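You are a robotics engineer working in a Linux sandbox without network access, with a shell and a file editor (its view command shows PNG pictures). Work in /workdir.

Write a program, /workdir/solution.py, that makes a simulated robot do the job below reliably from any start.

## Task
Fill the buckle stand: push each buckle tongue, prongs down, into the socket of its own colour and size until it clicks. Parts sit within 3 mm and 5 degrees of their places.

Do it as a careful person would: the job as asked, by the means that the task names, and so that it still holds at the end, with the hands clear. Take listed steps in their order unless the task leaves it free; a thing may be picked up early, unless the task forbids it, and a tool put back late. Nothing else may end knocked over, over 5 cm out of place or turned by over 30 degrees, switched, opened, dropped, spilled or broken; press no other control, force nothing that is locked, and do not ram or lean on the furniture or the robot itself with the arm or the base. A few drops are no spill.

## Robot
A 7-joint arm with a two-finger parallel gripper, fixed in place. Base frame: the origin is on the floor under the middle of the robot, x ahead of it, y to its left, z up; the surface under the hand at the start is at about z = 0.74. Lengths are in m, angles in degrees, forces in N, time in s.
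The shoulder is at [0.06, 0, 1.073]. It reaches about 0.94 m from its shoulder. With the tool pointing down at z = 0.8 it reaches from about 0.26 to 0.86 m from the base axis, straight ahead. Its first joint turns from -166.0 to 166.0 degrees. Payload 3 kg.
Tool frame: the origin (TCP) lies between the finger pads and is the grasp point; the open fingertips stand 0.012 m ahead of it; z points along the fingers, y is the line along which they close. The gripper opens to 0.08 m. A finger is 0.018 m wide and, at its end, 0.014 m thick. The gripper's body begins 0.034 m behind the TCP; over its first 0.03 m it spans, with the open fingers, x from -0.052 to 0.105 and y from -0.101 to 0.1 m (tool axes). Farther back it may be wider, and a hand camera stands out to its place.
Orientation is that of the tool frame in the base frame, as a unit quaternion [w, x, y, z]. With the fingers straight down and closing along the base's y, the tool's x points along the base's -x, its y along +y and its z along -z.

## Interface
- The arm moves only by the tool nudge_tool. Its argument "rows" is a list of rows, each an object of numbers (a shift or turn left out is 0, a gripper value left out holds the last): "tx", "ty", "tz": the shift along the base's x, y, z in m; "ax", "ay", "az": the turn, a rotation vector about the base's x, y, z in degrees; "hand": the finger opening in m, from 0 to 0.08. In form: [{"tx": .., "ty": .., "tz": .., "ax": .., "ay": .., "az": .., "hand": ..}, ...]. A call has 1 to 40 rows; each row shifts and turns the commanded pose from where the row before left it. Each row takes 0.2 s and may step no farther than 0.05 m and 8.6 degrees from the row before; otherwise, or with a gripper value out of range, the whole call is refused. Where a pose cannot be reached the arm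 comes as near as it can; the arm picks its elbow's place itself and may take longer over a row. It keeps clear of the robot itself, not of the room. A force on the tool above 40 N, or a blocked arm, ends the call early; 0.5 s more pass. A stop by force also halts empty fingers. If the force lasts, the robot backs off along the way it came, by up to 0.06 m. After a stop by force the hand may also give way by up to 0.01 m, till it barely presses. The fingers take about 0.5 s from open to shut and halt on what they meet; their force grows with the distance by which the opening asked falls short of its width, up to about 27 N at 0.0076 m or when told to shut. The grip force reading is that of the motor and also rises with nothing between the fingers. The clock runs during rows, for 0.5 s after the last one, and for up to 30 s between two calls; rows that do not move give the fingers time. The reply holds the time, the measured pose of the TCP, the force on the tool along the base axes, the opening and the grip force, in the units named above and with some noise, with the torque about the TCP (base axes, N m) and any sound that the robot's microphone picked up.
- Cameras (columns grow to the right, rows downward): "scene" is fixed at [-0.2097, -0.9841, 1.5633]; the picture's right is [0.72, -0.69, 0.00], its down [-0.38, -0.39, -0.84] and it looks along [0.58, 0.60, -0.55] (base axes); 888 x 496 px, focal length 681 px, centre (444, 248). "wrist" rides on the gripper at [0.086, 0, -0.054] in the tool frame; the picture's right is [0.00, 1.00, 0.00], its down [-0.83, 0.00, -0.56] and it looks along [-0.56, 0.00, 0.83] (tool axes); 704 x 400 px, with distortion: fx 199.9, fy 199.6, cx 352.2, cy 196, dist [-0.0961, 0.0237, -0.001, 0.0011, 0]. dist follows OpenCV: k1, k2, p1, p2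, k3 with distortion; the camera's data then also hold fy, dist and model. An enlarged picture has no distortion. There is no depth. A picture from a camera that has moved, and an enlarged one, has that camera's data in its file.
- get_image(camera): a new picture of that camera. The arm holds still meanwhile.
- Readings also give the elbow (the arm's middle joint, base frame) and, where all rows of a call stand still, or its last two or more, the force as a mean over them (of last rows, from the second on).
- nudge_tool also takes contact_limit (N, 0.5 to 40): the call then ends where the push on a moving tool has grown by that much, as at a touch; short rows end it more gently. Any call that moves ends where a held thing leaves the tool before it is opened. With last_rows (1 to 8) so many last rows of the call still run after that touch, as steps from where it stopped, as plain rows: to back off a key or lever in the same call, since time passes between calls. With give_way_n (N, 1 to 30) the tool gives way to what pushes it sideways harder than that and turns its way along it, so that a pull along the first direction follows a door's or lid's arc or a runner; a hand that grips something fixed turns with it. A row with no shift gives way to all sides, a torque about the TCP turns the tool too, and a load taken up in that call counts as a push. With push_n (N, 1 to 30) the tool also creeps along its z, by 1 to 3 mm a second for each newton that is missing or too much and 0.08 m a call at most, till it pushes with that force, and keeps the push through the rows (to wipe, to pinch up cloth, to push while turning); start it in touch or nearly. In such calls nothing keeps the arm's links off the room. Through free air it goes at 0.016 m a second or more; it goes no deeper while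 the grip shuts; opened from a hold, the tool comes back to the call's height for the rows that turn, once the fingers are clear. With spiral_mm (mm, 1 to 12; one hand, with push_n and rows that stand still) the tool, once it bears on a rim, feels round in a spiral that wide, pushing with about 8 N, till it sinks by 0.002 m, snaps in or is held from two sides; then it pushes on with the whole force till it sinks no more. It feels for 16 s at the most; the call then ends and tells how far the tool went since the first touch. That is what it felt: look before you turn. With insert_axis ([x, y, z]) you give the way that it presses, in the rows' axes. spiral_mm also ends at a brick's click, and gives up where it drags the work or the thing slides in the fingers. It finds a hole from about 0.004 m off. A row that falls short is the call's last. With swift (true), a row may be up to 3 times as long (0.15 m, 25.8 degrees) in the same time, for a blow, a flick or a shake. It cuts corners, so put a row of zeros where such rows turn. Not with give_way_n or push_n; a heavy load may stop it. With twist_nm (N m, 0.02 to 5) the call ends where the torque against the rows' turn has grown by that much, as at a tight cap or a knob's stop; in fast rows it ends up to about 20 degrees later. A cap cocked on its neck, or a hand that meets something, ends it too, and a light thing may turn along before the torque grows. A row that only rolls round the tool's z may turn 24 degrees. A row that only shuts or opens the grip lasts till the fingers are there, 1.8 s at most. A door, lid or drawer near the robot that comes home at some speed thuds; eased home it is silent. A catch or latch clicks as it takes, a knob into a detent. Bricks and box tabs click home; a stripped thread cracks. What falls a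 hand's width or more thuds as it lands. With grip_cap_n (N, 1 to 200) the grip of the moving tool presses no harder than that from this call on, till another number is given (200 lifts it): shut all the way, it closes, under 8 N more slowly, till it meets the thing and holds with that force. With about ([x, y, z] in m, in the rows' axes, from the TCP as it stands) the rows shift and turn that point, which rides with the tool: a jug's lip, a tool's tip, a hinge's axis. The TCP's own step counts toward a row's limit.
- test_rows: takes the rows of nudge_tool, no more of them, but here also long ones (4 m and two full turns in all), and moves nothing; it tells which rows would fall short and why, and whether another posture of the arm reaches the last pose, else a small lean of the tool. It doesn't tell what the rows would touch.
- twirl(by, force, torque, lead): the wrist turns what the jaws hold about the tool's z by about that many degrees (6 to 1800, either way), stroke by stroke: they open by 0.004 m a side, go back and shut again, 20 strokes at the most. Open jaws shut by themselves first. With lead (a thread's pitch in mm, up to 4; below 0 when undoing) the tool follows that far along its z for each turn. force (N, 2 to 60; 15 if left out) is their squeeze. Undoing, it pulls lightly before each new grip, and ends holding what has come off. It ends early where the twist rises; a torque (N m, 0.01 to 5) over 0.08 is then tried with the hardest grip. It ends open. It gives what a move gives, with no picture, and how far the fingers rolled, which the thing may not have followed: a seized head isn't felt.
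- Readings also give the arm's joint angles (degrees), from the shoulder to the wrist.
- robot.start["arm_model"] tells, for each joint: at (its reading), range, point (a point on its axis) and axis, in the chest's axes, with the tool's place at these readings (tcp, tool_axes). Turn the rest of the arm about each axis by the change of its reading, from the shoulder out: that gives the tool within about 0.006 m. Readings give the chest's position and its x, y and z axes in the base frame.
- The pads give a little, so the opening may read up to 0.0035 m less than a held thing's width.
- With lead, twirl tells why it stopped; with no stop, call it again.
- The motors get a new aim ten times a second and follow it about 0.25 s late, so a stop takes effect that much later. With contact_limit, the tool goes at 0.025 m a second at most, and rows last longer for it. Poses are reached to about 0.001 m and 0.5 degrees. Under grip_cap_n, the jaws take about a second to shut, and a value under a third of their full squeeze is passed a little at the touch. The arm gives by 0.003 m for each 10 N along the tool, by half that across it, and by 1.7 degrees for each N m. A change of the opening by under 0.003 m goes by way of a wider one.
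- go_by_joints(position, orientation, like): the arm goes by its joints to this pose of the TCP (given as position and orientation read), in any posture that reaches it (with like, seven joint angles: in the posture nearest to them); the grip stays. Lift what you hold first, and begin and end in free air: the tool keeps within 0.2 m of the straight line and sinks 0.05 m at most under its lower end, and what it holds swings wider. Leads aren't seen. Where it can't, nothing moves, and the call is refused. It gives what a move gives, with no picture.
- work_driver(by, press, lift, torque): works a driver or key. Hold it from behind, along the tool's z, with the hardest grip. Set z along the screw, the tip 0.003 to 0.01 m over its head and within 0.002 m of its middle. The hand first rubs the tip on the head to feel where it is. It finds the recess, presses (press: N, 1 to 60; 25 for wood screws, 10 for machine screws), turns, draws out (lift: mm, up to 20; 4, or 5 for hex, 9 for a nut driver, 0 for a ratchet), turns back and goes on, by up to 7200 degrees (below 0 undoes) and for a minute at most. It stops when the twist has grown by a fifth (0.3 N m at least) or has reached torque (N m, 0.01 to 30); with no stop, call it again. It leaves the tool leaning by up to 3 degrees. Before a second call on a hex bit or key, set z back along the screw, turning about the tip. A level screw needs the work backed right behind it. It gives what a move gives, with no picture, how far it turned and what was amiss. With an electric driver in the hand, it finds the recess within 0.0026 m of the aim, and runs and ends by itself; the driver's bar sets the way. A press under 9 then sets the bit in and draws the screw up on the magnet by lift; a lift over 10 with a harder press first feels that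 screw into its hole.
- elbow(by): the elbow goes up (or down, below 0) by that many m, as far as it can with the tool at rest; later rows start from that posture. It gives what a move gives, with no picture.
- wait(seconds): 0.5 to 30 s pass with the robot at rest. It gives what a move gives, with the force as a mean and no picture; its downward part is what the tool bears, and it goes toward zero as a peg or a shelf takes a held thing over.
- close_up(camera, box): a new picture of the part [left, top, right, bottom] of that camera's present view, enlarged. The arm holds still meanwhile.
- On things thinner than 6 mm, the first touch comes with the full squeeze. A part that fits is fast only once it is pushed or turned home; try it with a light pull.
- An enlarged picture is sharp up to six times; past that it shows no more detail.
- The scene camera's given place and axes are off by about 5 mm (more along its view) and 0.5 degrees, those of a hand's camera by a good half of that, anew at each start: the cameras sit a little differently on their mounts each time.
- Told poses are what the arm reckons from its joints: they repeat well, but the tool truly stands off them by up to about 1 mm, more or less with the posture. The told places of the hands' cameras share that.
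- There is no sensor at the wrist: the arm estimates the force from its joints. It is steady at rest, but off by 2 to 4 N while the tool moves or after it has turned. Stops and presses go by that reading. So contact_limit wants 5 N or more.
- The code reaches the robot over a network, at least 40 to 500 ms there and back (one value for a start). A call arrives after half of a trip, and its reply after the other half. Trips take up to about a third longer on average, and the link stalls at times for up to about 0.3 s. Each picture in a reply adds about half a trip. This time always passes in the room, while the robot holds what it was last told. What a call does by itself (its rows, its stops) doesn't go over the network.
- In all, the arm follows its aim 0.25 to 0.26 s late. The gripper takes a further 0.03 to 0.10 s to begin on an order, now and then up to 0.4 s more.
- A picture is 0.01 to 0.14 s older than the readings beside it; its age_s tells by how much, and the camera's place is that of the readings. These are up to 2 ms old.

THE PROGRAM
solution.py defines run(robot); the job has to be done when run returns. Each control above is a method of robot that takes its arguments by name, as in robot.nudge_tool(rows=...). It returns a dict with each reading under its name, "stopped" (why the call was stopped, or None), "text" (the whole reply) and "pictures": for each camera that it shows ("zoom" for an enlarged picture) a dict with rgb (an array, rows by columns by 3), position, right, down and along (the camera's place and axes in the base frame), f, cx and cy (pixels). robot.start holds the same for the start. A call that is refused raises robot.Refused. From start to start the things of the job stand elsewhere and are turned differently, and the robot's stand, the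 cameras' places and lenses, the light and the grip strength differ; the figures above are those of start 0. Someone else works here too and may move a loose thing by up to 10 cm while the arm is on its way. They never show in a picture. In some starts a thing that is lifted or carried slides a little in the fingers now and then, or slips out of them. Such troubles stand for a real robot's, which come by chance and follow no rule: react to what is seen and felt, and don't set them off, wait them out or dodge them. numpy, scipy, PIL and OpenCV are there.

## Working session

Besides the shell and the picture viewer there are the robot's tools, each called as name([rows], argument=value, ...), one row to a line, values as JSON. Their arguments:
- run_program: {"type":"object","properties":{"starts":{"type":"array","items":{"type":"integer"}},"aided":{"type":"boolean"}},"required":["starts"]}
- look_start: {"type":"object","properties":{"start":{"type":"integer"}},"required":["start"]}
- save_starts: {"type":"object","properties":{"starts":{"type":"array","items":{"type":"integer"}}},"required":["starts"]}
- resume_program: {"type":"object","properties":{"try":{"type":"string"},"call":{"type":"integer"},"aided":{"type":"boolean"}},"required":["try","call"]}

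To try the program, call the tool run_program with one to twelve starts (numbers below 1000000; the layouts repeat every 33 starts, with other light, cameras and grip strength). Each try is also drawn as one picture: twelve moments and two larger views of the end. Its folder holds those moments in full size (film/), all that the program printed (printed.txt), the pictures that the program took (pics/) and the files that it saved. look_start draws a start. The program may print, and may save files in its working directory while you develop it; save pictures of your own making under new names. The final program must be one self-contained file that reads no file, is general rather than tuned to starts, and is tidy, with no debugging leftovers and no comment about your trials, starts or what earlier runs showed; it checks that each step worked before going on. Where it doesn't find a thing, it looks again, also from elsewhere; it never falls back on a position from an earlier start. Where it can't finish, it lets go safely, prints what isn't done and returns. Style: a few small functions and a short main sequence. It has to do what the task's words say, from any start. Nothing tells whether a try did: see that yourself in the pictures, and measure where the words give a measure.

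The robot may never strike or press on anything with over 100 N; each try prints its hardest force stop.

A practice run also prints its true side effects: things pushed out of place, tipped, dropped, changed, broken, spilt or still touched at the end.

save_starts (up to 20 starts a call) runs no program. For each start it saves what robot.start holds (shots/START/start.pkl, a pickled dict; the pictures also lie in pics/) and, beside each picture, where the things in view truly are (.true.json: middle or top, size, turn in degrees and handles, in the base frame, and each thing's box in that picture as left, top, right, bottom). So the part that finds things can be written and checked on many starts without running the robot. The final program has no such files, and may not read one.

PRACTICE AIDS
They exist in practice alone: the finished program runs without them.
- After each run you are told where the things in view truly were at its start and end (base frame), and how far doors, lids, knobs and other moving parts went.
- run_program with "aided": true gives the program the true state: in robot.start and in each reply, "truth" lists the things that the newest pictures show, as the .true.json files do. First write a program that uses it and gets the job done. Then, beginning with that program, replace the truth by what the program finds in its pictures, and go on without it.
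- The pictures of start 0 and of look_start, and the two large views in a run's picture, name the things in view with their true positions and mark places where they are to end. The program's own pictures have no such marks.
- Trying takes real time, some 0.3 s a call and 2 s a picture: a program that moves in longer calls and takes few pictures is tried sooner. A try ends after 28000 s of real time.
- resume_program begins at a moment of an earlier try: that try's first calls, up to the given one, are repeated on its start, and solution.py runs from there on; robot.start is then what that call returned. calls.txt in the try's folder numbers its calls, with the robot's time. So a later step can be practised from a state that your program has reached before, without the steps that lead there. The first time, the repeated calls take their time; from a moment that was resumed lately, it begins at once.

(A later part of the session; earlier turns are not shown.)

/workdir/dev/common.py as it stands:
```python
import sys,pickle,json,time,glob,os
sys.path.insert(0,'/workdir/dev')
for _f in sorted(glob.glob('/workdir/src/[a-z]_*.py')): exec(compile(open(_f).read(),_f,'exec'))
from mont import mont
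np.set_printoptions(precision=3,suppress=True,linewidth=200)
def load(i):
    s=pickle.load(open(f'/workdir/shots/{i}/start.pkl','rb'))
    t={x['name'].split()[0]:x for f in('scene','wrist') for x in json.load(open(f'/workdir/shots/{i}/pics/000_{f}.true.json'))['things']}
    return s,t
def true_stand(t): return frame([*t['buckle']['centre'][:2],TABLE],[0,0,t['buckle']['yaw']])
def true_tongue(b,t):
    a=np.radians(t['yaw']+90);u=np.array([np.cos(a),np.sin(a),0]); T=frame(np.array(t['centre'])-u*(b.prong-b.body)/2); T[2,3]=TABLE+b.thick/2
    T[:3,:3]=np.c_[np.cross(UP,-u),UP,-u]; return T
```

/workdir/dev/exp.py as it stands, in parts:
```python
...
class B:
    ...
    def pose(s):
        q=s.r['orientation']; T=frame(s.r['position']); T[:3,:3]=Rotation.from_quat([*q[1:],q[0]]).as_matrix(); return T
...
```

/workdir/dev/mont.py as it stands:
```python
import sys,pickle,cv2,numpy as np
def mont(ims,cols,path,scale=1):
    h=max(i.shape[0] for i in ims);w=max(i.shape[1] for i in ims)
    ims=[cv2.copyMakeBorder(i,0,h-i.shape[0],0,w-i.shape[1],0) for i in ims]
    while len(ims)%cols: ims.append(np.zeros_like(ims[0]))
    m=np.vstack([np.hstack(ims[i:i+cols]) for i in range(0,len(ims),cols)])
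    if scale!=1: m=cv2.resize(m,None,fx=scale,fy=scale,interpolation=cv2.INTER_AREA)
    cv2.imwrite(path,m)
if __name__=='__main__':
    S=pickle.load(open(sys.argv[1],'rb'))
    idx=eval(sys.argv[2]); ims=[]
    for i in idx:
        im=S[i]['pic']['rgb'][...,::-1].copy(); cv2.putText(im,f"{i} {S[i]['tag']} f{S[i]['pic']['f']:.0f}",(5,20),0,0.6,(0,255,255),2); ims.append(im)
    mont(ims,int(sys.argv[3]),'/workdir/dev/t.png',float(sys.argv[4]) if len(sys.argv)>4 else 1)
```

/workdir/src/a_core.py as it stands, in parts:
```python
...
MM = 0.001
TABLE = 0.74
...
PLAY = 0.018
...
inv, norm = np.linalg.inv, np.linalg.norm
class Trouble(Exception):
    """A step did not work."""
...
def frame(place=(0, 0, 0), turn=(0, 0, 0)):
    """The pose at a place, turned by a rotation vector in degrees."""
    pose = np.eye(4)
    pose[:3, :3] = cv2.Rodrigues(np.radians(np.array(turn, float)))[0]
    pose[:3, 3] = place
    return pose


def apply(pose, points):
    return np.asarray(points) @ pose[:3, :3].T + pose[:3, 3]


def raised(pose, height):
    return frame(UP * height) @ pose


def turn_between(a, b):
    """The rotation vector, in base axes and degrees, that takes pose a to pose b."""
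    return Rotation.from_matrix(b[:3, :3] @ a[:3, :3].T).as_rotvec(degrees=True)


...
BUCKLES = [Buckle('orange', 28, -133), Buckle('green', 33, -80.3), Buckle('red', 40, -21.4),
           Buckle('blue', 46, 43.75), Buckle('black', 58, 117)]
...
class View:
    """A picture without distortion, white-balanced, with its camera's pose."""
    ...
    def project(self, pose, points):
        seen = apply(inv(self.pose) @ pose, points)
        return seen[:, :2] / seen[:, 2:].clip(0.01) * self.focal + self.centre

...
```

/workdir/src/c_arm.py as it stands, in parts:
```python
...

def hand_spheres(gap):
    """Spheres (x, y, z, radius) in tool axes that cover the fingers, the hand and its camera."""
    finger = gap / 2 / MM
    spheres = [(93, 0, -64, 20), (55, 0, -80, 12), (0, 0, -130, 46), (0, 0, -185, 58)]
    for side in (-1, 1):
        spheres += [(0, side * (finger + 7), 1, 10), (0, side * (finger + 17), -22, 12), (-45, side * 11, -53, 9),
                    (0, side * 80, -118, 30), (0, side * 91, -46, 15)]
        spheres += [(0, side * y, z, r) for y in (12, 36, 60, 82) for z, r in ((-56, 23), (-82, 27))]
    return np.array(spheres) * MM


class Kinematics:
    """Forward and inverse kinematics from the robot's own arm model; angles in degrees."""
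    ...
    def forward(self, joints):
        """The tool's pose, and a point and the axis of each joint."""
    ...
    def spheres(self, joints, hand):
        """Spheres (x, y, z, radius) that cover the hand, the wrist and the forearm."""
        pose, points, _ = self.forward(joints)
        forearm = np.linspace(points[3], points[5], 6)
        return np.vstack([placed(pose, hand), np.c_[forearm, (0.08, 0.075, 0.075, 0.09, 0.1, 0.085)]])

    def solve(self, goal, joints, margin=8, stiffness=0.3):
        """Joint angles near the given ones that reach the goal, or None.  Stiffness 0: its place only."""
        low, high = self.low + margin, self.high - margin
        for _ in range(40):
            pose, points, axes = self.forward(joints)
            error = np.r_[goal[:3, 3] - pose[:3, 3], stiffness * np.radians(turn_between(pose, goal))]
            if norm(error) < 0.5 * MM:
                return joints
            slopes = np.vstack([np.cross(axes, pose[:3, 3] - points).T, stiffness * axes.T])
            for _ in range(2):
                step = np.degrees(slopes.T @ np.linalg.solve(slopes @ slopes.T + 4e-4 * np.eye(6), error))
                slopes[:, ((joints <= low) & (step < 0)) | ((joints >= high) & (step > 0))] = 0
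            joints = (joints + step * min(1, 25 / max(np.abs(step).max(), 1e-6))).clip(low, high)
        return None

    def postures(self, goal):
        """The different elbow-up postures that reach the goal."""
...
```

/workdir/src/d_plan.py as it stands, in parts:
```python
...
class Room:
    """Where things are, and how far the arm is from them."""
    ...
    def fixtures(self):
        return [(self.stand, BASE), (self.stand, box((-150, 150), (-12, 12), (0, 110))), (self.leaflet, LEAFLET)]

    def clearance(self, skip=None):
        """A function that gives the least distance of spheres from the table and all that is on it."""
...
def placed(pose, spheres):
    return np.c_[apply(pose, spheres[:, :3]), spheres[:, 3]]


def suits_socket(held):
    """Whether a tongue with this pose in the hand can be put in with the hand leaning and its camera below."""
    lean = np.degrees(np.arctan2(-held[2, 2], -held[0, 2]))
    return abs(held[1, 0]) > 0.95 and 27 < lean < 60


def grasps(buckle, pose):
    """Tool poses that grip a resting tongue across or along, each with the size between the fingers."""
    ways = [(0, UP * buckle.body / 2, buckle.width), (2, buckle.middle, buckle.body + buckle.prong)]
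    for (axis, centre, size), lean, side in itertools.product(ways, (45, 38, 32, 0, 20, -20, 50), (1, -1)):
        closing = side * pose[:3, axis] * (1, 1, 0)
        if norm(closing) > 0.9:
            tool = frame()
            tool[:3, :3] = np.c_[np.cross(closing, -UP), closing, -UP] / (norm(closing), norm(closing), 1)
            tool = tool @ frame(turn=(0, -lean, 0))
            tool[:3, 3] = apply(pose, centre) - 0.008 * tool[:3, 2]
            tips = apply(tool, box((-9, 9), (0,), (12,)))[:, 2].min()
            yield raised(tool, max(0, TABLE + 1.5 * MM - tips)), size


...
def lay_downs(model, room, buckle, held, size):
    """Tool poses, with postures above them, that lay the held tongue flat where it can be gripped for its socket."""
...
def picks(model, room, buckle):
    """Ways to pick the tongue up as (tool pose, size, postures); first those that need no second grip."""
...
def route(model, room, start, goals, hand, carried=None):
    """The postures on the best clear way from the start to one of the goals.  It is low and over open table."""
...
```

```bash
cd /workdir; python - <<'EOF'
s=open('/workdir/src/c_arm.py').read()
s=s.replace('''        pose, points, _ = self.forward(joints)
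        forearm = np.linspace(points[3], points[5], 6)
        return np.vstack([placed(pose, hand), np.c_[forearm, (0.08, 0.075, 0.075, 0.09, 0.1, 0.085)]])
''','''        pose, points, axes = self.forward(joints)
        forearm = points[5] + FOREARM[:, :2] @ np.array([-axes[4], axes[5]])
        return np.vstack([placed(pose, hand), np.c_[forearm, FOREARM[:, 2]], [*points[3], 0.11]])
''')
s=s.replace('''(0, 0, -130, 46), (0, 0, -185, 58)]''','''(0, 0, -130, 46), (0, 0, -180, 55), (0, 0, -220, 52)]''')
s=s.replace('''def hand_spheres''','''FOREARM = np.array([(0, 10, 60), (0, 75, 58), (70, 80, 42), (140, 60, 45), (210, 15, 62), (290, 0, 65)]) * MM


def hand_spheres''')
open('/workdir/src/c_arm.py','w').write(s)
EOF
cat > dev/t2.py <<'EOF'
exec(open('/workdir/dev/common.py').read())
ims=[]
for i in [6,7,8,4]:
    s,t=load(i); k=Kinematics(s); v=View(s['pictures']['scene']); im=s['pictures']['scene']['rgb'][...,::-1].copy()
    sp=k.spheres(np.array(s['joint angles']),hand_spheres(.08))
    for p,x in zip(v.project(np.eye(4),sp[:,:3]),sp):
        r=x[3]*v.focal/((x[:3]-v.pose[:3,3])@v.pose[:3,2]); cv2.circle(im,tuple(np.int32(p*8)),int(r*8),(255,0,255),1,16,3)
    ims.append(im)
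mont(ims,2,'dev/t.png')
EOF
python dev/t2.py
```

```text
(no output)
```

View /workdir/dev/t.png

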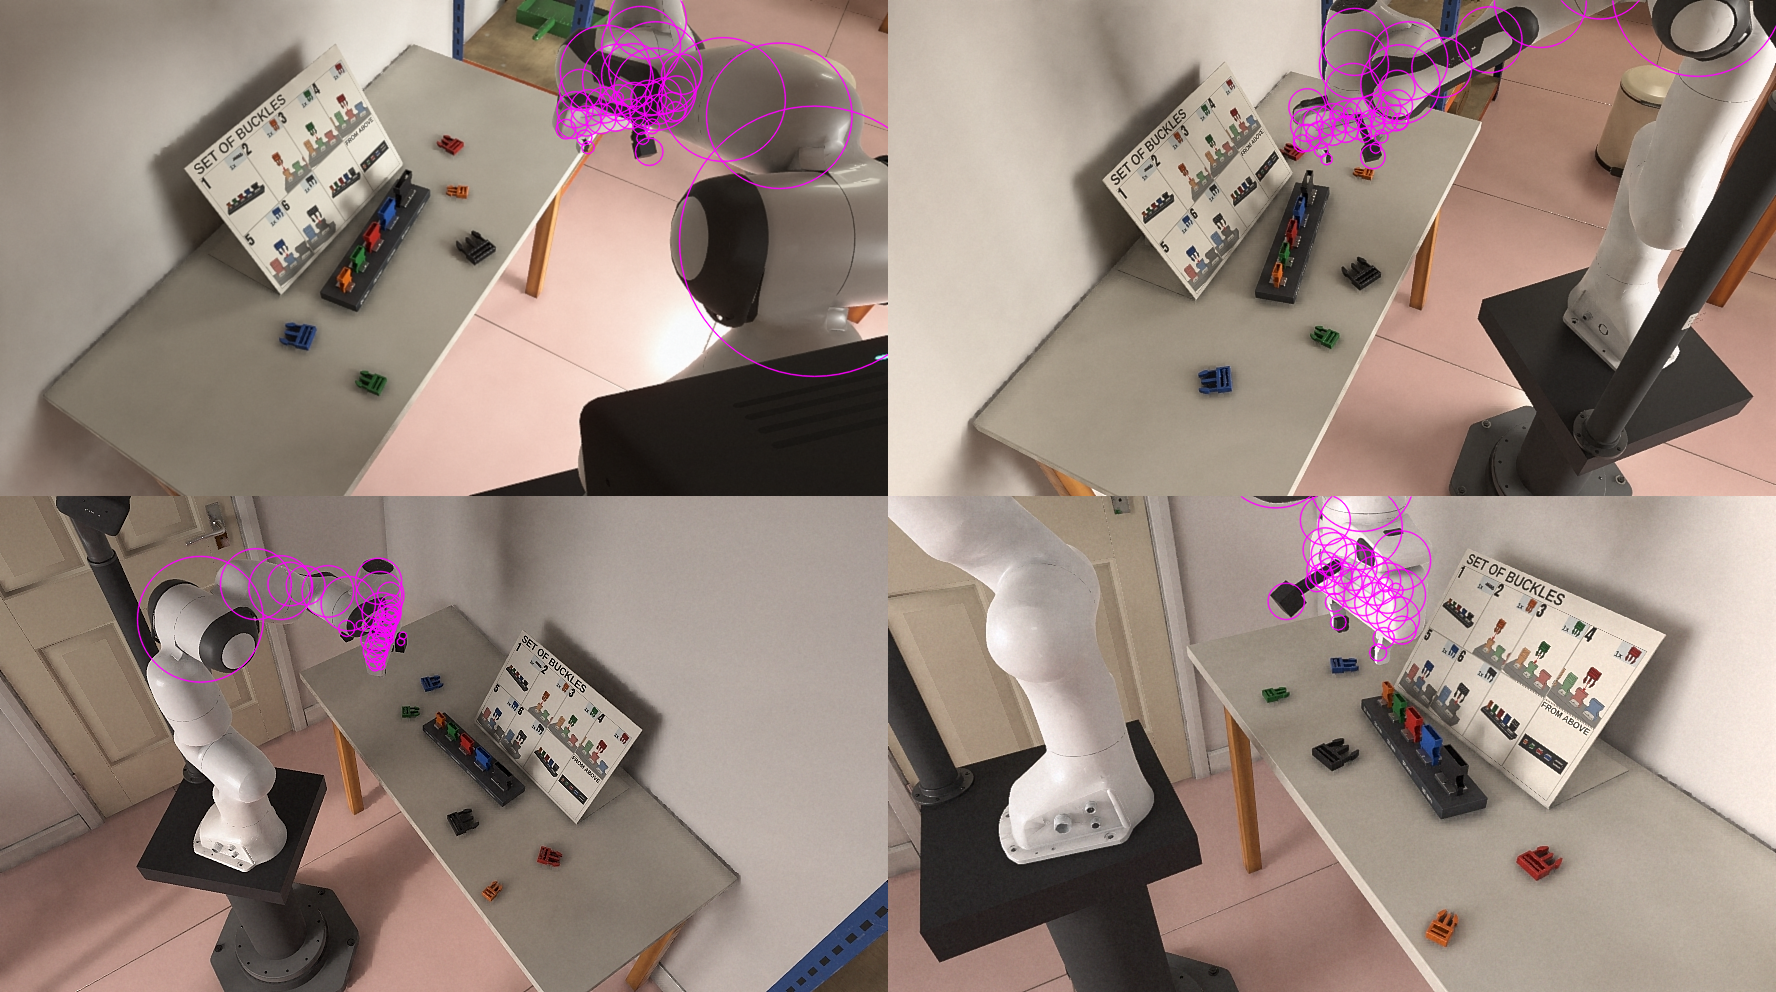

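```bash
cd /workdir; cat > dev/plantest.py <<'EOF'
exec(open('/workdir/dev/common.py').read())
res=pickle.load(open('dev/leaflets.pkl','rb'))
def desc(path,k,q):
    P=np.array([k.forward(j)[0][:3,3] for j in path]); return f"n{len(path)} h{P[:,2].max()-TABLE:.2f} dq{np.abs(path[-1]-q).max():.0f}"
for i in eval(sys.argv[1]):
    s,t=load(i); k=Kinematics(s); room=Room(true_stand(t),res[i]); q=np.array(s['joint angles'])
    for b in BUCKLES: room.loose[b]=true_tongue(b,t[b.colour]); room.places.append(apply(room.loose[b],b.tongue.corners))
    for b in BUCKLES:
        out=[];t0=time.time()
        try:
            for rep in range(3):
                for tool,size,post in picks(k,room,b):
                    held=inv(tool)@room.loose[b]
                    if suits_socket(held): break
                    lay=next(lay_downs(k,room,b,held,size),None)
                    if lay: break
                else: raise Trouble('no pick')
                path=route(k,room,q,post,hand_spheres(.08)); out.append(f"pick{'W' if size==b.width else 'L'} {np.degrees(np.arcsin(tool[2,0])):.0f} {desc(path,k,q)} q{path[-1].round()}"); q=path[-1]
                hand=np.vstack([hand_spheres(size),[*apply(held,b.middle),0.035]])
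                if suits_socket(held): break
                path=route(k,room,q,lay[1],hand,b); out.append(f"LAY {norm((lay[0]-tool)[:3,3]):.2f} {desc(path,k,q)}"); q=path[-1]; room.loose[b]=lay[0]@held
            seat=room.seat(b,held); tool=seat@inv(held)
            front=raised(seat@frame(seat[:3,:3].T@(tool[:3,2]*(-.1,-.1,0))),b.prong+.008)@inv(held)
            post=[k.solve(front,j) for j in k.postures(tool)]; post=[j for j in post if j is not None]
            path=route(k,room,q,post,hand,b); out.append(f"ins({len(post)}) {desc(path,k,q)} q{path[-1].round()}"); q=path[-1]
        except Trouble as e: out.append('FAIL '+str(e))
        del room.loose[b]
        print(i,b.colour,'%.1fs'%(time.time()-t0),' | '.join(out),flush=True)
EOF
(python dev/plantest.py "range(0,33,2)" > /tmp/p0.txt 2>&1 &  python dev/plantest.py "range(1,33,2)" > /tmp/p1.txt 2>&1; wait); sort -n -s /tmp/p0.txt /tmp/p1.txt | sed 's/\. */ /g;s/  */ /g' > /tmp/p.txt; grep -c LAY /tmp/p.txt; grep -c FAIL /tmp/p.txt; grep -E "FAIL|Error|line" /tmp/p.txt; head -40 /tmp/p.txt
```

```text
0
1
 File "/workdir/src/d_plan py", line 84, in lay_downs
 File "/workdir/dev/plantest py", line 15, in <module>
RuntimeError: generator raised StopIteration
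 File "/workdir/src/d_plan py", line 84, in lay_downs
 File "/workdir/dev/plantest py", line 15, in <module>
RuntimeError: generator raised StopIteration
1 orange 1 7s FAIL no pick
Traceback (most recent call last):
 File "/workdir/src/d_plan py", line 84, in lay_downs
 regrip = next(regrips)
StopIteration

The above exception was the direct cause of the following exception:

Traceback (most recent call last):
 File "/workdir/dev/plantest py", line 15, in <module>
 lay=next(lay_downs(k,room,b,held,size),None)
RuntimeError: generator raised StopIteration
Traceback (most recent call last):
 File "/workdir/src/d_plan py", line 84, in lay_downs
 regrip = next(regrips)
StopIteration

The above exception was the direct cause of the following exception:

Traceback (most recent call last):
 File "/workdir/dev/plantest py", line 15, in <module>
 lay=next(lay_downs(k,room,b,held,size),None)
RuntimeError: generator raised StopIteration
1 orange 1 7s FAIL no pick
```

```bash
cd /workdir; sed -i 's/frame(turn=(0, -lean, 0))/frame(turn=(0, lean, 0))/' src/d_plan.py; cat > dev/pt.sh <<'EOF'
cd /workdir; export OMP_NUM_THREADS=1 OPENBLAS_NUM_THREADS=1
(python dev/plantest.py "range(0,33,2)" > /tmp/p0.txt 2>&1 &  python dev/plantest.py "range(1,33,2)" > /tmp/p1.txt 2>&1; wait); sort -n -s /tmp/p0.txt /tmp/p1.txt | sed 's/\.[] ]/ /g;s/  */ /g' > /tmp/p.txt; grep -c LAY /tmp/p.txt; grep -c FAIL /tmp/p.txt; grep -E "FAIL|Error|line" /tmp/p.txt
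EOF
time bash dev/pt.sh; head -40 /tmp/p.txt
```

```text
19
7
2 red 2.4s FAIL no pick
12 blue 0.0s FAIL no pick
17 red 2.5s FAIL no pick
18 red 1.0s FAIL no pick
21 red 1.9s FAIL no pick
30 red 0.5s FAIL no pick
32 red 1.8s FAIL no pick
0 orange 0.3s pickW 45 n2 h0.20 dq99 q[-73 40 21 109 60 35 53 | ins(3) n3 h0.12 dq216 q[ -43 17 22 135 143 16 -163 
0 green 0.3s pickW 45 n11 h0.12 dq286 q[ -20 24 24 137 -143 30 -29 | ins(3) n6 h0.12 dq128 q[ -96 46 58 125 -156 3 99 
0 red 0.2s pickW 45 n7 h0.12 dq153 q[ -63 68 13 53 -153 -21 -54 | ins(5) n6 h0.13 dq99 q[-75 34 28 136 -54 -25 2 
0 blue 0.3s pickW 45 n6 h0.13 dq142 q[-38 44 41 113 88 7 41 | ins(5) n7 h0.14 dq175 q[ -74 28 39 124 95 11 -134 
0 black 0.2s pickW 45 n2 h0.10 dq137 q[-77 27 35 133 142 17 3 | ins(4) n2 h0.15 dq122 q[ -70 29 29 117 78 18 -119 
1 orange 2.4s pickL 45 n2 h0.18 dq179 q[ 24 73 -26 59 -17 14 -123 | LAY 0.27 n6 h0.11 dq69 | pickW 45 n3 h0.07 dq208 q[-18 36 25 118 67 30 48 | ins(5) n2 h0.12 dq92 q[-14 41 28 123 -25 -20 -12 
1 green 0.2s pickW 45 n2 h0.09 dq124 q[ -35 64 63 133 -149 30 -93 | ins(5) n3 h0.12 dq189 q[ -25 47 43 107 -138 2 95 
1 red 0.3s pickW 45 n8 h0.12 dq200 q[-12 49 20 95 62 25 66 | ins(2) n8 h0.13 dq205 q[ -19 42 43 111 -143 5 107 
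1 blue 0.2s pickW 45 n7 h0.13 dq161 q[ 27 42 24 108 -131 21 -53 | ins(3) n7 h0.14 dq164 q[ -13 38 43 115 -140 10 111 
1 black 0.2s pickW 45 n3 h0.11 dq218 q[ -35 58 44 108 -151 -16 -107 | ins(3) n3 h0.15 dq218 q[ -7 34 44 119 -132 15 111 
2 orange 0.3s pickW 45 n2 h0.17 dq123 q[-128 38 26 115 68 28 50 | ins(2) n9 h0.16 dq221 q[-140 41 70 145 -153 24 111 
2 green 0.4s pickW 38 n3 h0.10 dq224 q[-153 75 65 161 -147 46 -113 | ins(1) n12 h0.16 dq303 q[ -35 10 -28 148 156 31 -162 
2 red 2.4s FAIL no pick
2 blue 0.8s pickW 45 n6 h0.16 dq147 q[ -5 50 -35 96 9 84 -30 | LAY 0.02 n2 h0.07 dq4 | pickW 45 n6 h0.07 dq128 q[-50 21 8 138 137 26 17 | ins(3) n7 h0.14 dq161 q[ -73 13 -2 137 124 21 -144 
2 black 0.4s pickW 38 n2 h0.10 dq159 q[-63 12 -8 152 153 23 15 | ins(3) n2 h0.15 dq159 q[ -82 14 -4 135 117 32 -144 
3 orange 0.2s pickW 45 n2 h0.18 dq90 q[-75 34 21 120 60 39 45 | ins(5) n2 h0.12 dq93 q[-76 46 45 129 -33 -13 -26 
3 green 0.3s pickW 38 n2 h0.09 dq117 q[ -68 41 55 138 -150 20 -70 | ins(3) n2 h0.12 dq157 q[ -87 59 59 115 -156 1 87 
3 red 0.2s pickW 45 n2 h0.09 dq164 q[-39 55 -3 82 -89 11 -77 | ins(3) n6 h0.13 dq75 q[-64 36 44 142 -13 -25 -31 
3 blue 0.4s pickL 45 n6 h0.13 dq88 q[ 22 46 1 93 -53 63 -47 | LAY 0.06 n2 h0.07 dq10 | pickW 45 n2 h0.07 dq108 q[ 23 30 -9 121 -153 16 -12 | ins(2) n6 h0.14 dq123 q[ -73 39 57 126 -156 7 111 
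3 black 0.1s pickW 45 n3 h0.11 dq222 q[ -93 58 50 118 -148 -7 -111 | ins(2) n9 h0.15 dq222 q[ -71 36 63 133 -149 13 111 
4 orange 0.2s pickW 45 n2 h0.19 dq80 q[-46 33 -22 120 70 63 32 | ins(3) n6 h0.16 dq139 q[ 94 45 -72 148 156 21 -104 
4 green 0.2s pickW 45 n2 h0.09 dq97 q[ 143 86 -56 155 136 29 -201 | ins(2) n2 h0.12 dq84 q[ 87 37 -75 151 156 24 -117 
4 red 0.2s pickW 45 n7 h0.12 dq163 q[-47 36 5 112 95 28 47 | ins(2) n8 h0.13 dq185 q[ 74 21 -76 151 156 23 -138 
4 blue 0.2s pickW 45 n6 h0.13 dq116 q[ 88 57 -49 133 40 -8 -138 | ins(2) n6 h0.14 dq116 q[ -2 4 -17 148 156 18 -163 
4 black 0.2s pickW 45 n2 h0.10 dq169 q[-19 7 5 162 152 35 6 | ins(3) n7 h0.15 dq157 q[ -14 4 -13 147 136 20 -150 
5 orange 0.2s pickW 45 n7 h0.30 dq77 q[-0 61 12 68 40 63 62 | ins(4) n7 h0.16 dq171 q[ -3 42 54 123 -132 30 111 
5 green 0.2s pickW 45 n2 h0.09 dq156 q[ 49 39 22 111 -88 52 -45 | ins(3) n7 h0.12 dq156 q[ -8 40 52 123 -135 24 111 
5 red 0.2s pickW 45 n3 h0.10 dq196 q[ -37 56 48 110 -149 8 -85 | ins(3) n3 h0.13 dq196 q[ -13 38 50 122 -139 18 111 
5 blue 0.3s pickW 45 n8 h0.13 dq202 q[ 61 66 -0 63 -65 27 -91 | ins(2) n9 h0.18 dq213 q[ 47 25 -7 117 148 8 -148 
5 black 0.2s pickW 45 n4 h0.12 dq246 q[111 63 -61 130 149 22 97 | ins(5) n4 h0.15 dq241 q[ 25 25 9 115 134 6 -144 
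6 orange 0.2s pickW 45 n2 h0.20 dq74 q[-14 52 15 88 53 40 65 | ins(2) n9 h0.12 dq223 q[ 6 22 25 127 134 13 -158 
6 green 0.3s pickW 38 n3 h0.10 dq190 q[ 84 21 -34 143 153 22 32 | ins(3) n2 h0.12 dq180 q[ 31 20 -8 130 127 31 -148 
6 red 0.3s pickW 45 n10 h0.12 dq248 q[ -3 74 6 50 49 30 100 | ins(5) n6 h0.13 dq127 q[-14 38 18 120 -78 -25 29 
6 blue 0.6s pickW 45 n6 h0.21 dq132 q[ 45 69 6 48 -16 107 -12 | LAY 0.06 n2 h0.07 dq33 | pickW 45 n6 h0.07 dq143 q[ 33 28 10 127 122 23 28 | ins(5) n7 h0.14 dq152 q[ 13 27 2 117 94 25 -124 
6 black 0.2s pickW 45 n2 h0.10 dq131 q[-16 30 22 123 147 15 8 | ins(3) n2 h0.15 dq118 q[ -12 34 24 109 69 20 -111 
7 orange 0.2s pickW 45 n2 h0.18 dq137 q[ 4 35 26 117 137 11 13 | ins(3) n6 h0.16 dq136 q[ 124 36 -50 125 156 12 -123 
7 green 0.2s pickW 45 n2 h0.09 dq118 q[ 136 48 -40 139 38 -21 -147 | ins(2) n2 h0.12 dq118 q[ 111 30 -44 126 156 13 -133 
7 red 0.9s pickL 0 n6 h0.16 dq146 q[ 37 71 -9 44 10 65 -96 | LAY 0.23 n6 h0.06 dq78 | pickW 45 n6 h0.07 dq145 q[ 47 27 -11 128 153 22 23 | ins(3) n2 h0.13 dq171 q[ 86 22 -27 127 156 13 -148 
7 blue 0.2s pickW 45 n7 h0.13 dq176 q[ 94 53 -18 102 -20 -20 -148 | ins(2) n7 h0.14 dq170 q[ 55 20 -4 125 150 11 -154 
7 black 0.1s pickW 45 n6 h0.14 dq95 q[ 150 68 -56 137 118 7 -200 | ins(2) n6 h0.15 dq121 q[ 29 20 15 123 135 9 -149 
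real	0m30.421s
user	0m59.217s
sys	0m0.264s
```

```bash
cd /workdir; cat > dev/t2.py <<'EOF'
exec(open('/workdir/dev/common.py').read())
res=pickle.load(open('dev/leaflets.pkl','rb'))
col=dict(orange=(0,128,255),green=(0,160,0),red=(0,0,220),blue=(255,0,0),black=(0,0,0)); ims=[]
for i,c in [(2,'red'),(12,'blue'),(17,'red'),(18,'red'),(21,'red'),(30,'red'),(32,'red'),(7,'red'),(3,'blue')]:
    s,t=load(i); k=Kinematics(s); room=Room(true_stand(t),res[i])
    for b in BUCKLES: room.loose[b]=true_tongue(b,t[b.colour]); room.places.append(apply(room.loose[b],b.tongue.corners))
    im=np.full((560,660,3),255,'u1'); P=lambda p:np.int32(apply(inv(room.leaflet),p)[:,:2]*[600,-600]+[330,140])
    for so in room.fixtures(): cv2.polylines(im,[cv2.convexHull(P(apply(*so)))],True,(90,90,90))
    for b,L in room.loose.items():
        for _,x in b.tongue.solids: cv2.fillConvexPoly(im,cv2.convexHull(P(apply(L,x))),col[b.colour])
    cv2.circle(im,tuple(P(np.array([[.06,0,0]]))[0]),20,(0,0,0)); cv2.circle(im,tuple(P(np.array([[.06,0,0]]))[0]),480,(200,200,200)); cv2.putText(im,f'{i} {c}',(5,20),0,.7,(0,0,0)); ims.append(im)
    b=[b for b in BUCKLES if b.colour==c][0]; cl=room.clearance(b); print(i,c,'r',norm(room.loose[b][:2,3]).round(3))
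    for tool,size in grasps(b,room.loose[b]):
        h=hand_spheres(size+PLAY); d=min(cl(placed(raised(tool,z),h)) for z in (0,.05))
        if d>-0.005:
            ps=k.postures(tool); print('  ','W' if size==b.width else 'L',np.degrees(np.arcsin(tool[2,0])).round(),'%.3f'%d,[round(cl(k.spheres(j,h)),3).item() for j in ps],end=';')
    print()
mont(ims,3,'dev/t.png')
EOF
python dev/t2.py
```

```text
2 red r 0.832
   W 45.0 0.012 [];   W 38.0 0.012 [];   W 32.0 0.012 [];   W 0.0 0.008 [];   W 0.0 0.008 [];   W 20.0 0.011 [];   W -20.0 0.011 [];   W 50.0 0.011 [];   L 45.0 0.012 [];   L 38.0 0.012 [];   L 32.0 0.012 [];   L 0.0 0.010 [];   L 0.0 0.010 [];   L 20.0 0.004 [];   L 20.0 0.011 [];   L -20.0 0.011 [];   L -20.0 0.004 [];   L 50.0 0.011 [];
12 blue r 0.822
   L 45.0 0.000 [];   L 38.0 0.001 [];   L 32.0 0.001 [];   L 0.0 0.004 [0.004, 0.004];   L -20.0 0.002 [];   L 50.0 0.000 [];
17 red r 0.87
   W 45.0 0.012 [];   W 38.0 0.012 [];   W 32.0 0.012 [];   W 0.0 0.010 [];   W 0.0 0.010 [];   W 20.0 0.011 [];   W -20.0 0.011 [];   W 50.0 0.005 [];   L 45.0 0.012 [];   L 38.0 0.012 [];   L 32.0 0.012 [];   L 0.0 0.010 [];   L 0.0 0.010 [];   L 20.0 0.009 [];   L 20.0 0.011 [];   L -20.0 0.011 [];   L -20.0 0.009 [];   L 50.0 0.011 [];
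18 red r 0.933
   W 0.0 0.004 [];   W 0.0 0.004 [];   W 20.0 0.002 [];   W -20.0 0.002 [];   L 45.0 0.012 [];   L 38.0 0.012 [];   L 32.0 0.012 [];   L 0.0 0.010 [];   L 0.0 -0.004 [];   L 20.0 0.011 [];   L -20.0 0.011 [];   L 50.0 0.011 [];
21 red r 0.874
   W 32.0 0.005 [];   W 0.0 0.010 [];   W 0.0 0.010 [];   W 20.0 0.011 [];   W -20.0 0.011 [];   L 45.0 0.012 [];   L 38.0 0.012 [];   L 32.0 0.012 [];   L 0.0 0.010 [];   L 0.0 0.010 [];   L 20.0 0.011 [];   L -20.0 0.011 [];   L 50.0 0.011 [];
30 red r 0.887
   L 45.0 0.012 [];   L 38.0 0.012 [];   L 32.0 0.006 [];   L 0.0 0.007 [];   L -20.0 0.011 [];   L 50.0 0.011 [];
32 red r 0.932
   W 45.0 0.012 [];   W 38.0 0.012 [];   W 32.0 0.009 [];   W 20.0 0.000 [];   W -20.0 0.000 [];   W 50.0 0.011 [];   L 45.0 0.012 [];   L 38.0 0.012 [];   L 32.0 0.012 [];   L 0.0 0.010 [];   L 20.0 0.010 [];   L 20.0 0.011 [];   L -20.0 0.011 [];   L 50.0 0.011 [];
7 red r 0.844
   W 45.0 -0.003 [-0.003, -0.003, -0.003, -0.003, -0.003, -0.003, -0.003, -0.003];   W 38.0 0.001 [-0.001, 0.001, -0.0, 0.001];   W 32.0 0.003 [0.003, 0.002, 0.003];   W 20.0 -0.004 [-0.004, -0.004, -0.004];   W -20.0 -0.004 [-0.004, -0.004, -0.004];   L 45.0 0.012 [];   L 38.0 0.012 [];   L 32.0 0.011 [];   L 0.0 0.010 [0.01, 0.01];   L -20.0 0.011 [];   L 50.0 0.011 [];
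3 blue r 0.712
   W 45.0 0.006 [];   W 38.0 0.006 [0.006, 0.006];   W 32.0 0.006 [0.006, 0.006];   W 0.0 0.001 [0.001, 0.001];   W 0.0 0.001 [0.001, 0.001];   W 20.0 0.004 [0.004, 0.004];   W -20.0 0.004 [0.004, 0.004];   W 50.0 0.006 [];   L 45.0 0.012 [0.012, 0.012];   L 38.0 0.012 [0.012, 0.012];   L 32.0 0.012 [0.012, 0.012];   L 0.0 0.010 [0.01, 0.01];   L 0.0 0.010 [0.01, 0.01];   L 20.0 0.011 [0.011, 0.011];   L 20.0 0.000 [0.0, 0.0];   L -20.0 0.000 [0.0, 0.0];   L -20.0 0.011 [0.011];   L 50.0 0.011 [0.011, 0.011, 0.011];
```

View /workdir/dev/t.png

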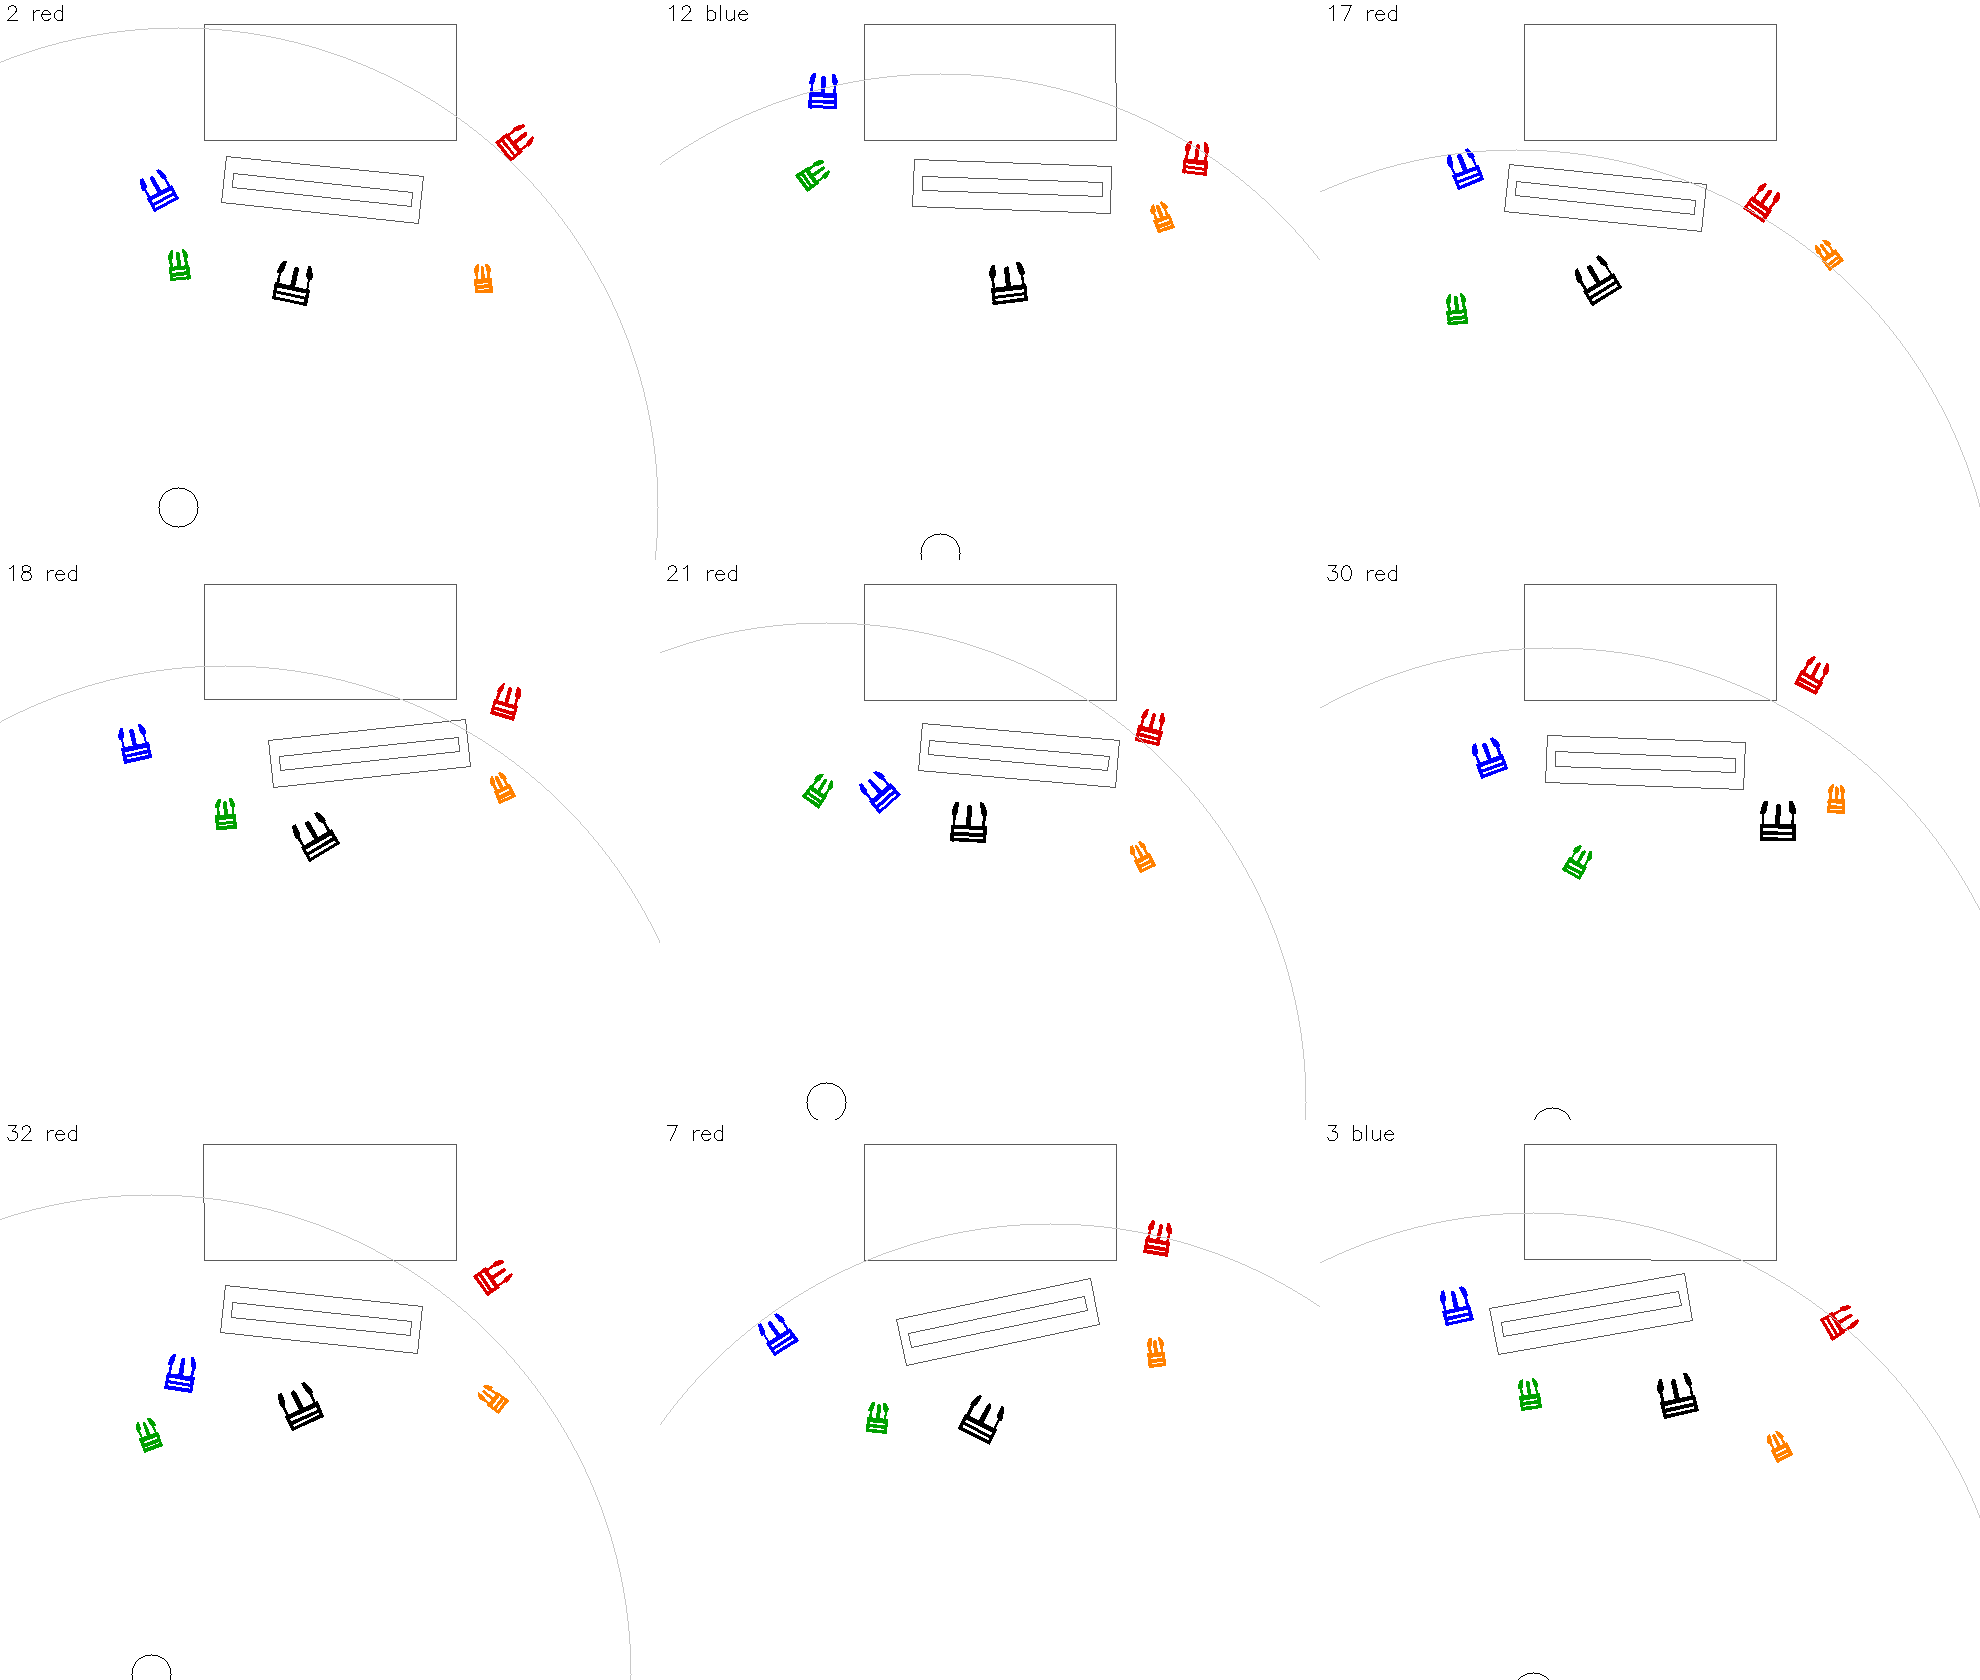

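```bash
cd /workdir; cat > dev/t3.py <<'EOF'
exec(open('/workdir/dev/common.py').read())
rng=np.random.default_rng(0)
for i,c in [(2,'red'),(17,'red'),(18,'red'),(21,'red'),(30,'red'),(32,'red')]:
    s,t=load(i); k=Kinematics(s); b=[b for b in BUCKLES if b.colour==c][0]; L=true_tongue(b,t[c]); print(i,norm(L[:2,3]-[.06,0]))
    for tool,size in grasps(b,L):
        lean=np.degrees(np.arcsin(tool[2,0])).round()
        if lean not in (45,32,-20) or tool[:2,2]@tool[:2,3]<0: continue
        def f(q):
            P=k.forward(q)[0]; return np.r_[(P-tool)[:3,3],0.3*np.radians(turn_between(P,tool))]
        out=[]
        for n in range(8):
            q0=np.array([np.degrees(np.arctan2(L[1,3],L[0,3])),50,0,70,rng.uniform(-150,150),30,rng.uniform(-190,100)])
            r=least_squares(f,q0,bounds=(k.low+8,k.high-8),max_nfev=60); out.append((round(norm(r.fun)*1000,1),r.x.round()))
        out.sort(key=lambda x:x[0]); print('  ','W' if size==b.width else 'L',lean,*out[:2])
EOF
python dev/t3.py | sed 's/np.float64//g;s/array//g'
```

```text
2 0.8265797325388355
   W 45.0 ((0.0), ([-88.,  68.,  -6.,  67., -82.,  -1., -91.])) ((0.0), ([ -74.,   69.,   -9.,   76.,   39.,  -10., -201.]))
   W 32.0 ((0.0), ([ -98.,   67.,   13.,   72.,  -50.,   14., -135.])) ((0.0), ([ -85.,   65.,   -3.,   76.,  -16.,    8., -155.]))
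   W -20.0 ((0.0), ([-97.,  68.,  15.,  65., -30.,  30.,  25.])) ((0.0), ([-77.,  67., -13.,  66.,  15.,  28.,   3.]))
   L 45.0 ((26.9), ([-106.,   91.,   39.,   27.,    6.,   67.,   79.])) ((27.0), ([-106.,   91.,   38.,   27.,    6.,   67.,   79.]))
   L 32.0 ((22.3), ([-102.,   88.,   32.,   27.,    0.,   66.,   85.])) ((22.3), ([-102.,   88.,   32.,   27.,    0.,   66.,   85.]))
   L -20.0 ((21.1), ([-96.,  86.,  20.,  27.,   0.,  65., -90.])) ((21.1), ([-96.,  86.,  20.,  27.,   0.,  65., -90.]))
17 0.8192482084344991
   W 45.0 ((0.0), ([-31.,  68., -13.,  68., -78.,  -8., -91.])) ((0.0), ([-33.,  68., -10.,  68., -83.,  -6., -90.]))
   W 32.0 ((0.0), ([ -38.,   64.,    4.,   77.,  -31.,    8., -150.])) ((0.0), ([ -48.,   66.,   16.,   74.,  -54.,   13., -137.]))
   W -20.0 ((0.0), ([-32.,  65.,  -1.,  70.,  -3.,  25.,   8.])) ((0.0), ([-18.,  67., -20.,  69.,  29.,  28.,  -9.]))
   L 45.0 ((27.8), ([-52.,  91.,  40.,  27.,   5.,  70.,  77.])) ((27.8), ([-52.,  91.,  40.,  27.,   4.,  70.,  77.]))
   L 32.0 ((21.4), ([-48.,  88.,  32.,  27.,   0.,  68.,  82.])) ((21.4), ([-48.,  88.,  32.,  27.,   0.,  68.,  82.]))
   L -20.0 ((18.3), ([-43.,  86.,  20.,  27.,   0.,  67., -93.])) ((18.3), ([-43.,  86.,  20.,  27.,   0.,  67., -93.]))
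18 0.8732058499010494
   W 45.0 ((0.0), ([ 13.,  77.,  -4.,  53.,  66.,  12., 109.])) ((0.0), ([ 11.,  76.,  -0.,  54.,  60.,  11., 111.]))
   W 32.0 ((0.0), ([  -1.,   77.,   15.,   53.,   -5.,   21., -201.])) ((0.0), ([  -1.,   78.,   16.,   53.,   -7.,   21., -200.]))
   W -20.0 ((4.0), ([  6.,  88.,   6.,  27.,   0.,  46., -19.])) ((4.0), ([  6.,  88.,   6.,  27.,   0.,  46., -19.]))
   L 45.0 ((51.9), ([ 26.,  91., -38.,  27.,  -8.,  59., -84.])) ((51.9), ([ 26.,  91., -38.,  27.,  -8.,  59., -84.]))
   L 32.0 ((51.2), ([ 23.,  89., -32.,  27.,   0.,  59., -92.])) ((51.2), ([ 23.,  89., -32.,  27.,   0.,  59., -92.]))
   L -20.0 ((54.0), ([ 18.,  86., -20.,  27.,   0.,  59.,  83.])) ((54.0), ([ 18.,  86., -20.,  27.,   0.,  59.,  83.]))
21 0.8243497655792071
   W 45.0 ((0.0), ([ -70.,   80.,   42.,   75.,  -42.,    4., -201.])) ((0.0), ([-38.,  65.,   6.,  71.,  76.,  15.,  80.]))
   W 32.0 ((0.0), ([-23.,  67., -17.,  68.,  66.,  28., 107.])) ((0.0), ([-18.,  70., -27.,  68.,  76.,  33., 105.]))
   W -20.0 ((0.0), ([-36.,  67.,  -1.,  64.,  18.,  32., -42.])) ((0.0), ([-32.,  68.,  -6.,  63.,  26.,  33., -45.]))
   L 45.0 ((0.0), ([-35.,  80.,  16.,  43., -72.,  59., -75.])) ((0.0), ([-19.,  79., -20.,  46., -32.,  49., -82.]))
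   L 32.0 ((0.0), ([-34.,  80.,  10.,  40., -49.,  56., -88.])) ((0.0), ([-28.,  79.,  -3.,  41., -34.,  53., -91.]))
   L -20.0 ((1.9), ([-26.,  87., -19.,  27.,  -0.,  60.,  72.])) ((1.9), ([-26.,  87., -19.,  27.,  -0.,  60.,  72.]))
30 0.8673009601864197
   W 45.0 ((0.0), ([ -84.,   77.,   11.,   58.,  -51.,    1., -143.])) ((0.0), ([ -75.,   75.,    2.,   64.,   -6.,   -4., -177.]))
   W 32.0 ((0.0), ([ -87.,   77.,   22.,   56.,  -41.,   20., -161.])) ((17.8), ([ -83.,   71.,   13.,   65.,  -35.,   14., -158.]))
   W -20.0 ((0.0), ([-65.,  83., -20.,  38.,  26.,  42.,  -9.])) ((0.0), ([-66.,  83., -17.,  38.,  23.,  42.,  -8.]))
   L 45.0 ((79.0), ([-92.,  91.,  42.,  27.,   2.,  69.,  74.])) ((79.0), ([-92.,  91.,  42.,  27.,   2.,  69.,  74.]))
   L 32.0 ((70.3), ([-87.,  88.,  31.,  27.,   0.,  66.,  78.])) ((70.3), ([-87.,  88.,  31.,  27.,   0.,  66.,  78.]))
   L -20.0 ((64.5), ([-82.,  86.,  20.,  27.,   0.,  64., -98.])) ((64.5), ([-82.,  86.,  20.,  27.,   0.,  64., -98.]))
32 0.8718632310262356
   W 45.0 ((0.0), ([  -2.,   76.,    3.,   54.,  -65.,   11., -109.])) ((0.0), ([  12.,   77.,  -18.,   60.,  -22.,    3., -131.]))
   W 32.0 ((0.0), ([  -2.,   77.,    7.,   52.,  -33.,   23., -141.])) ((0.0), ([  -1.,   76.,    6.,   52.,  -32.,   23., -142.]))
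   W -20.0 ((2.9), ([ 5., 88., -6., 27.,  0., 46., 19.])) ((2.9), ([ 5., 88., -6., 27.,  0., 46., 19.]))
   L 45.0 ((51.2), ([-15.,  91.,  38.,  27.,   8.,  59.,  84.])) ((51.2), ([-15.,  91.,  38.,  27.,   8.,  59.,  84.]))
   L 32.0 ((50.5), ([-12.,  89.,  32.,  27.,   0.,  59.,  92.])) ((50.5), ([-12.,  89.,  32.,  27.,   0.,  59.,  92.]))
   L -20.0 ((53.1), ([ -7.,  86.,  20.,  27.,   0.,  60., -83.])) ((53.1), ([ -7.,  86.,  20.,  27.,   0.,  60., -83.]))
```

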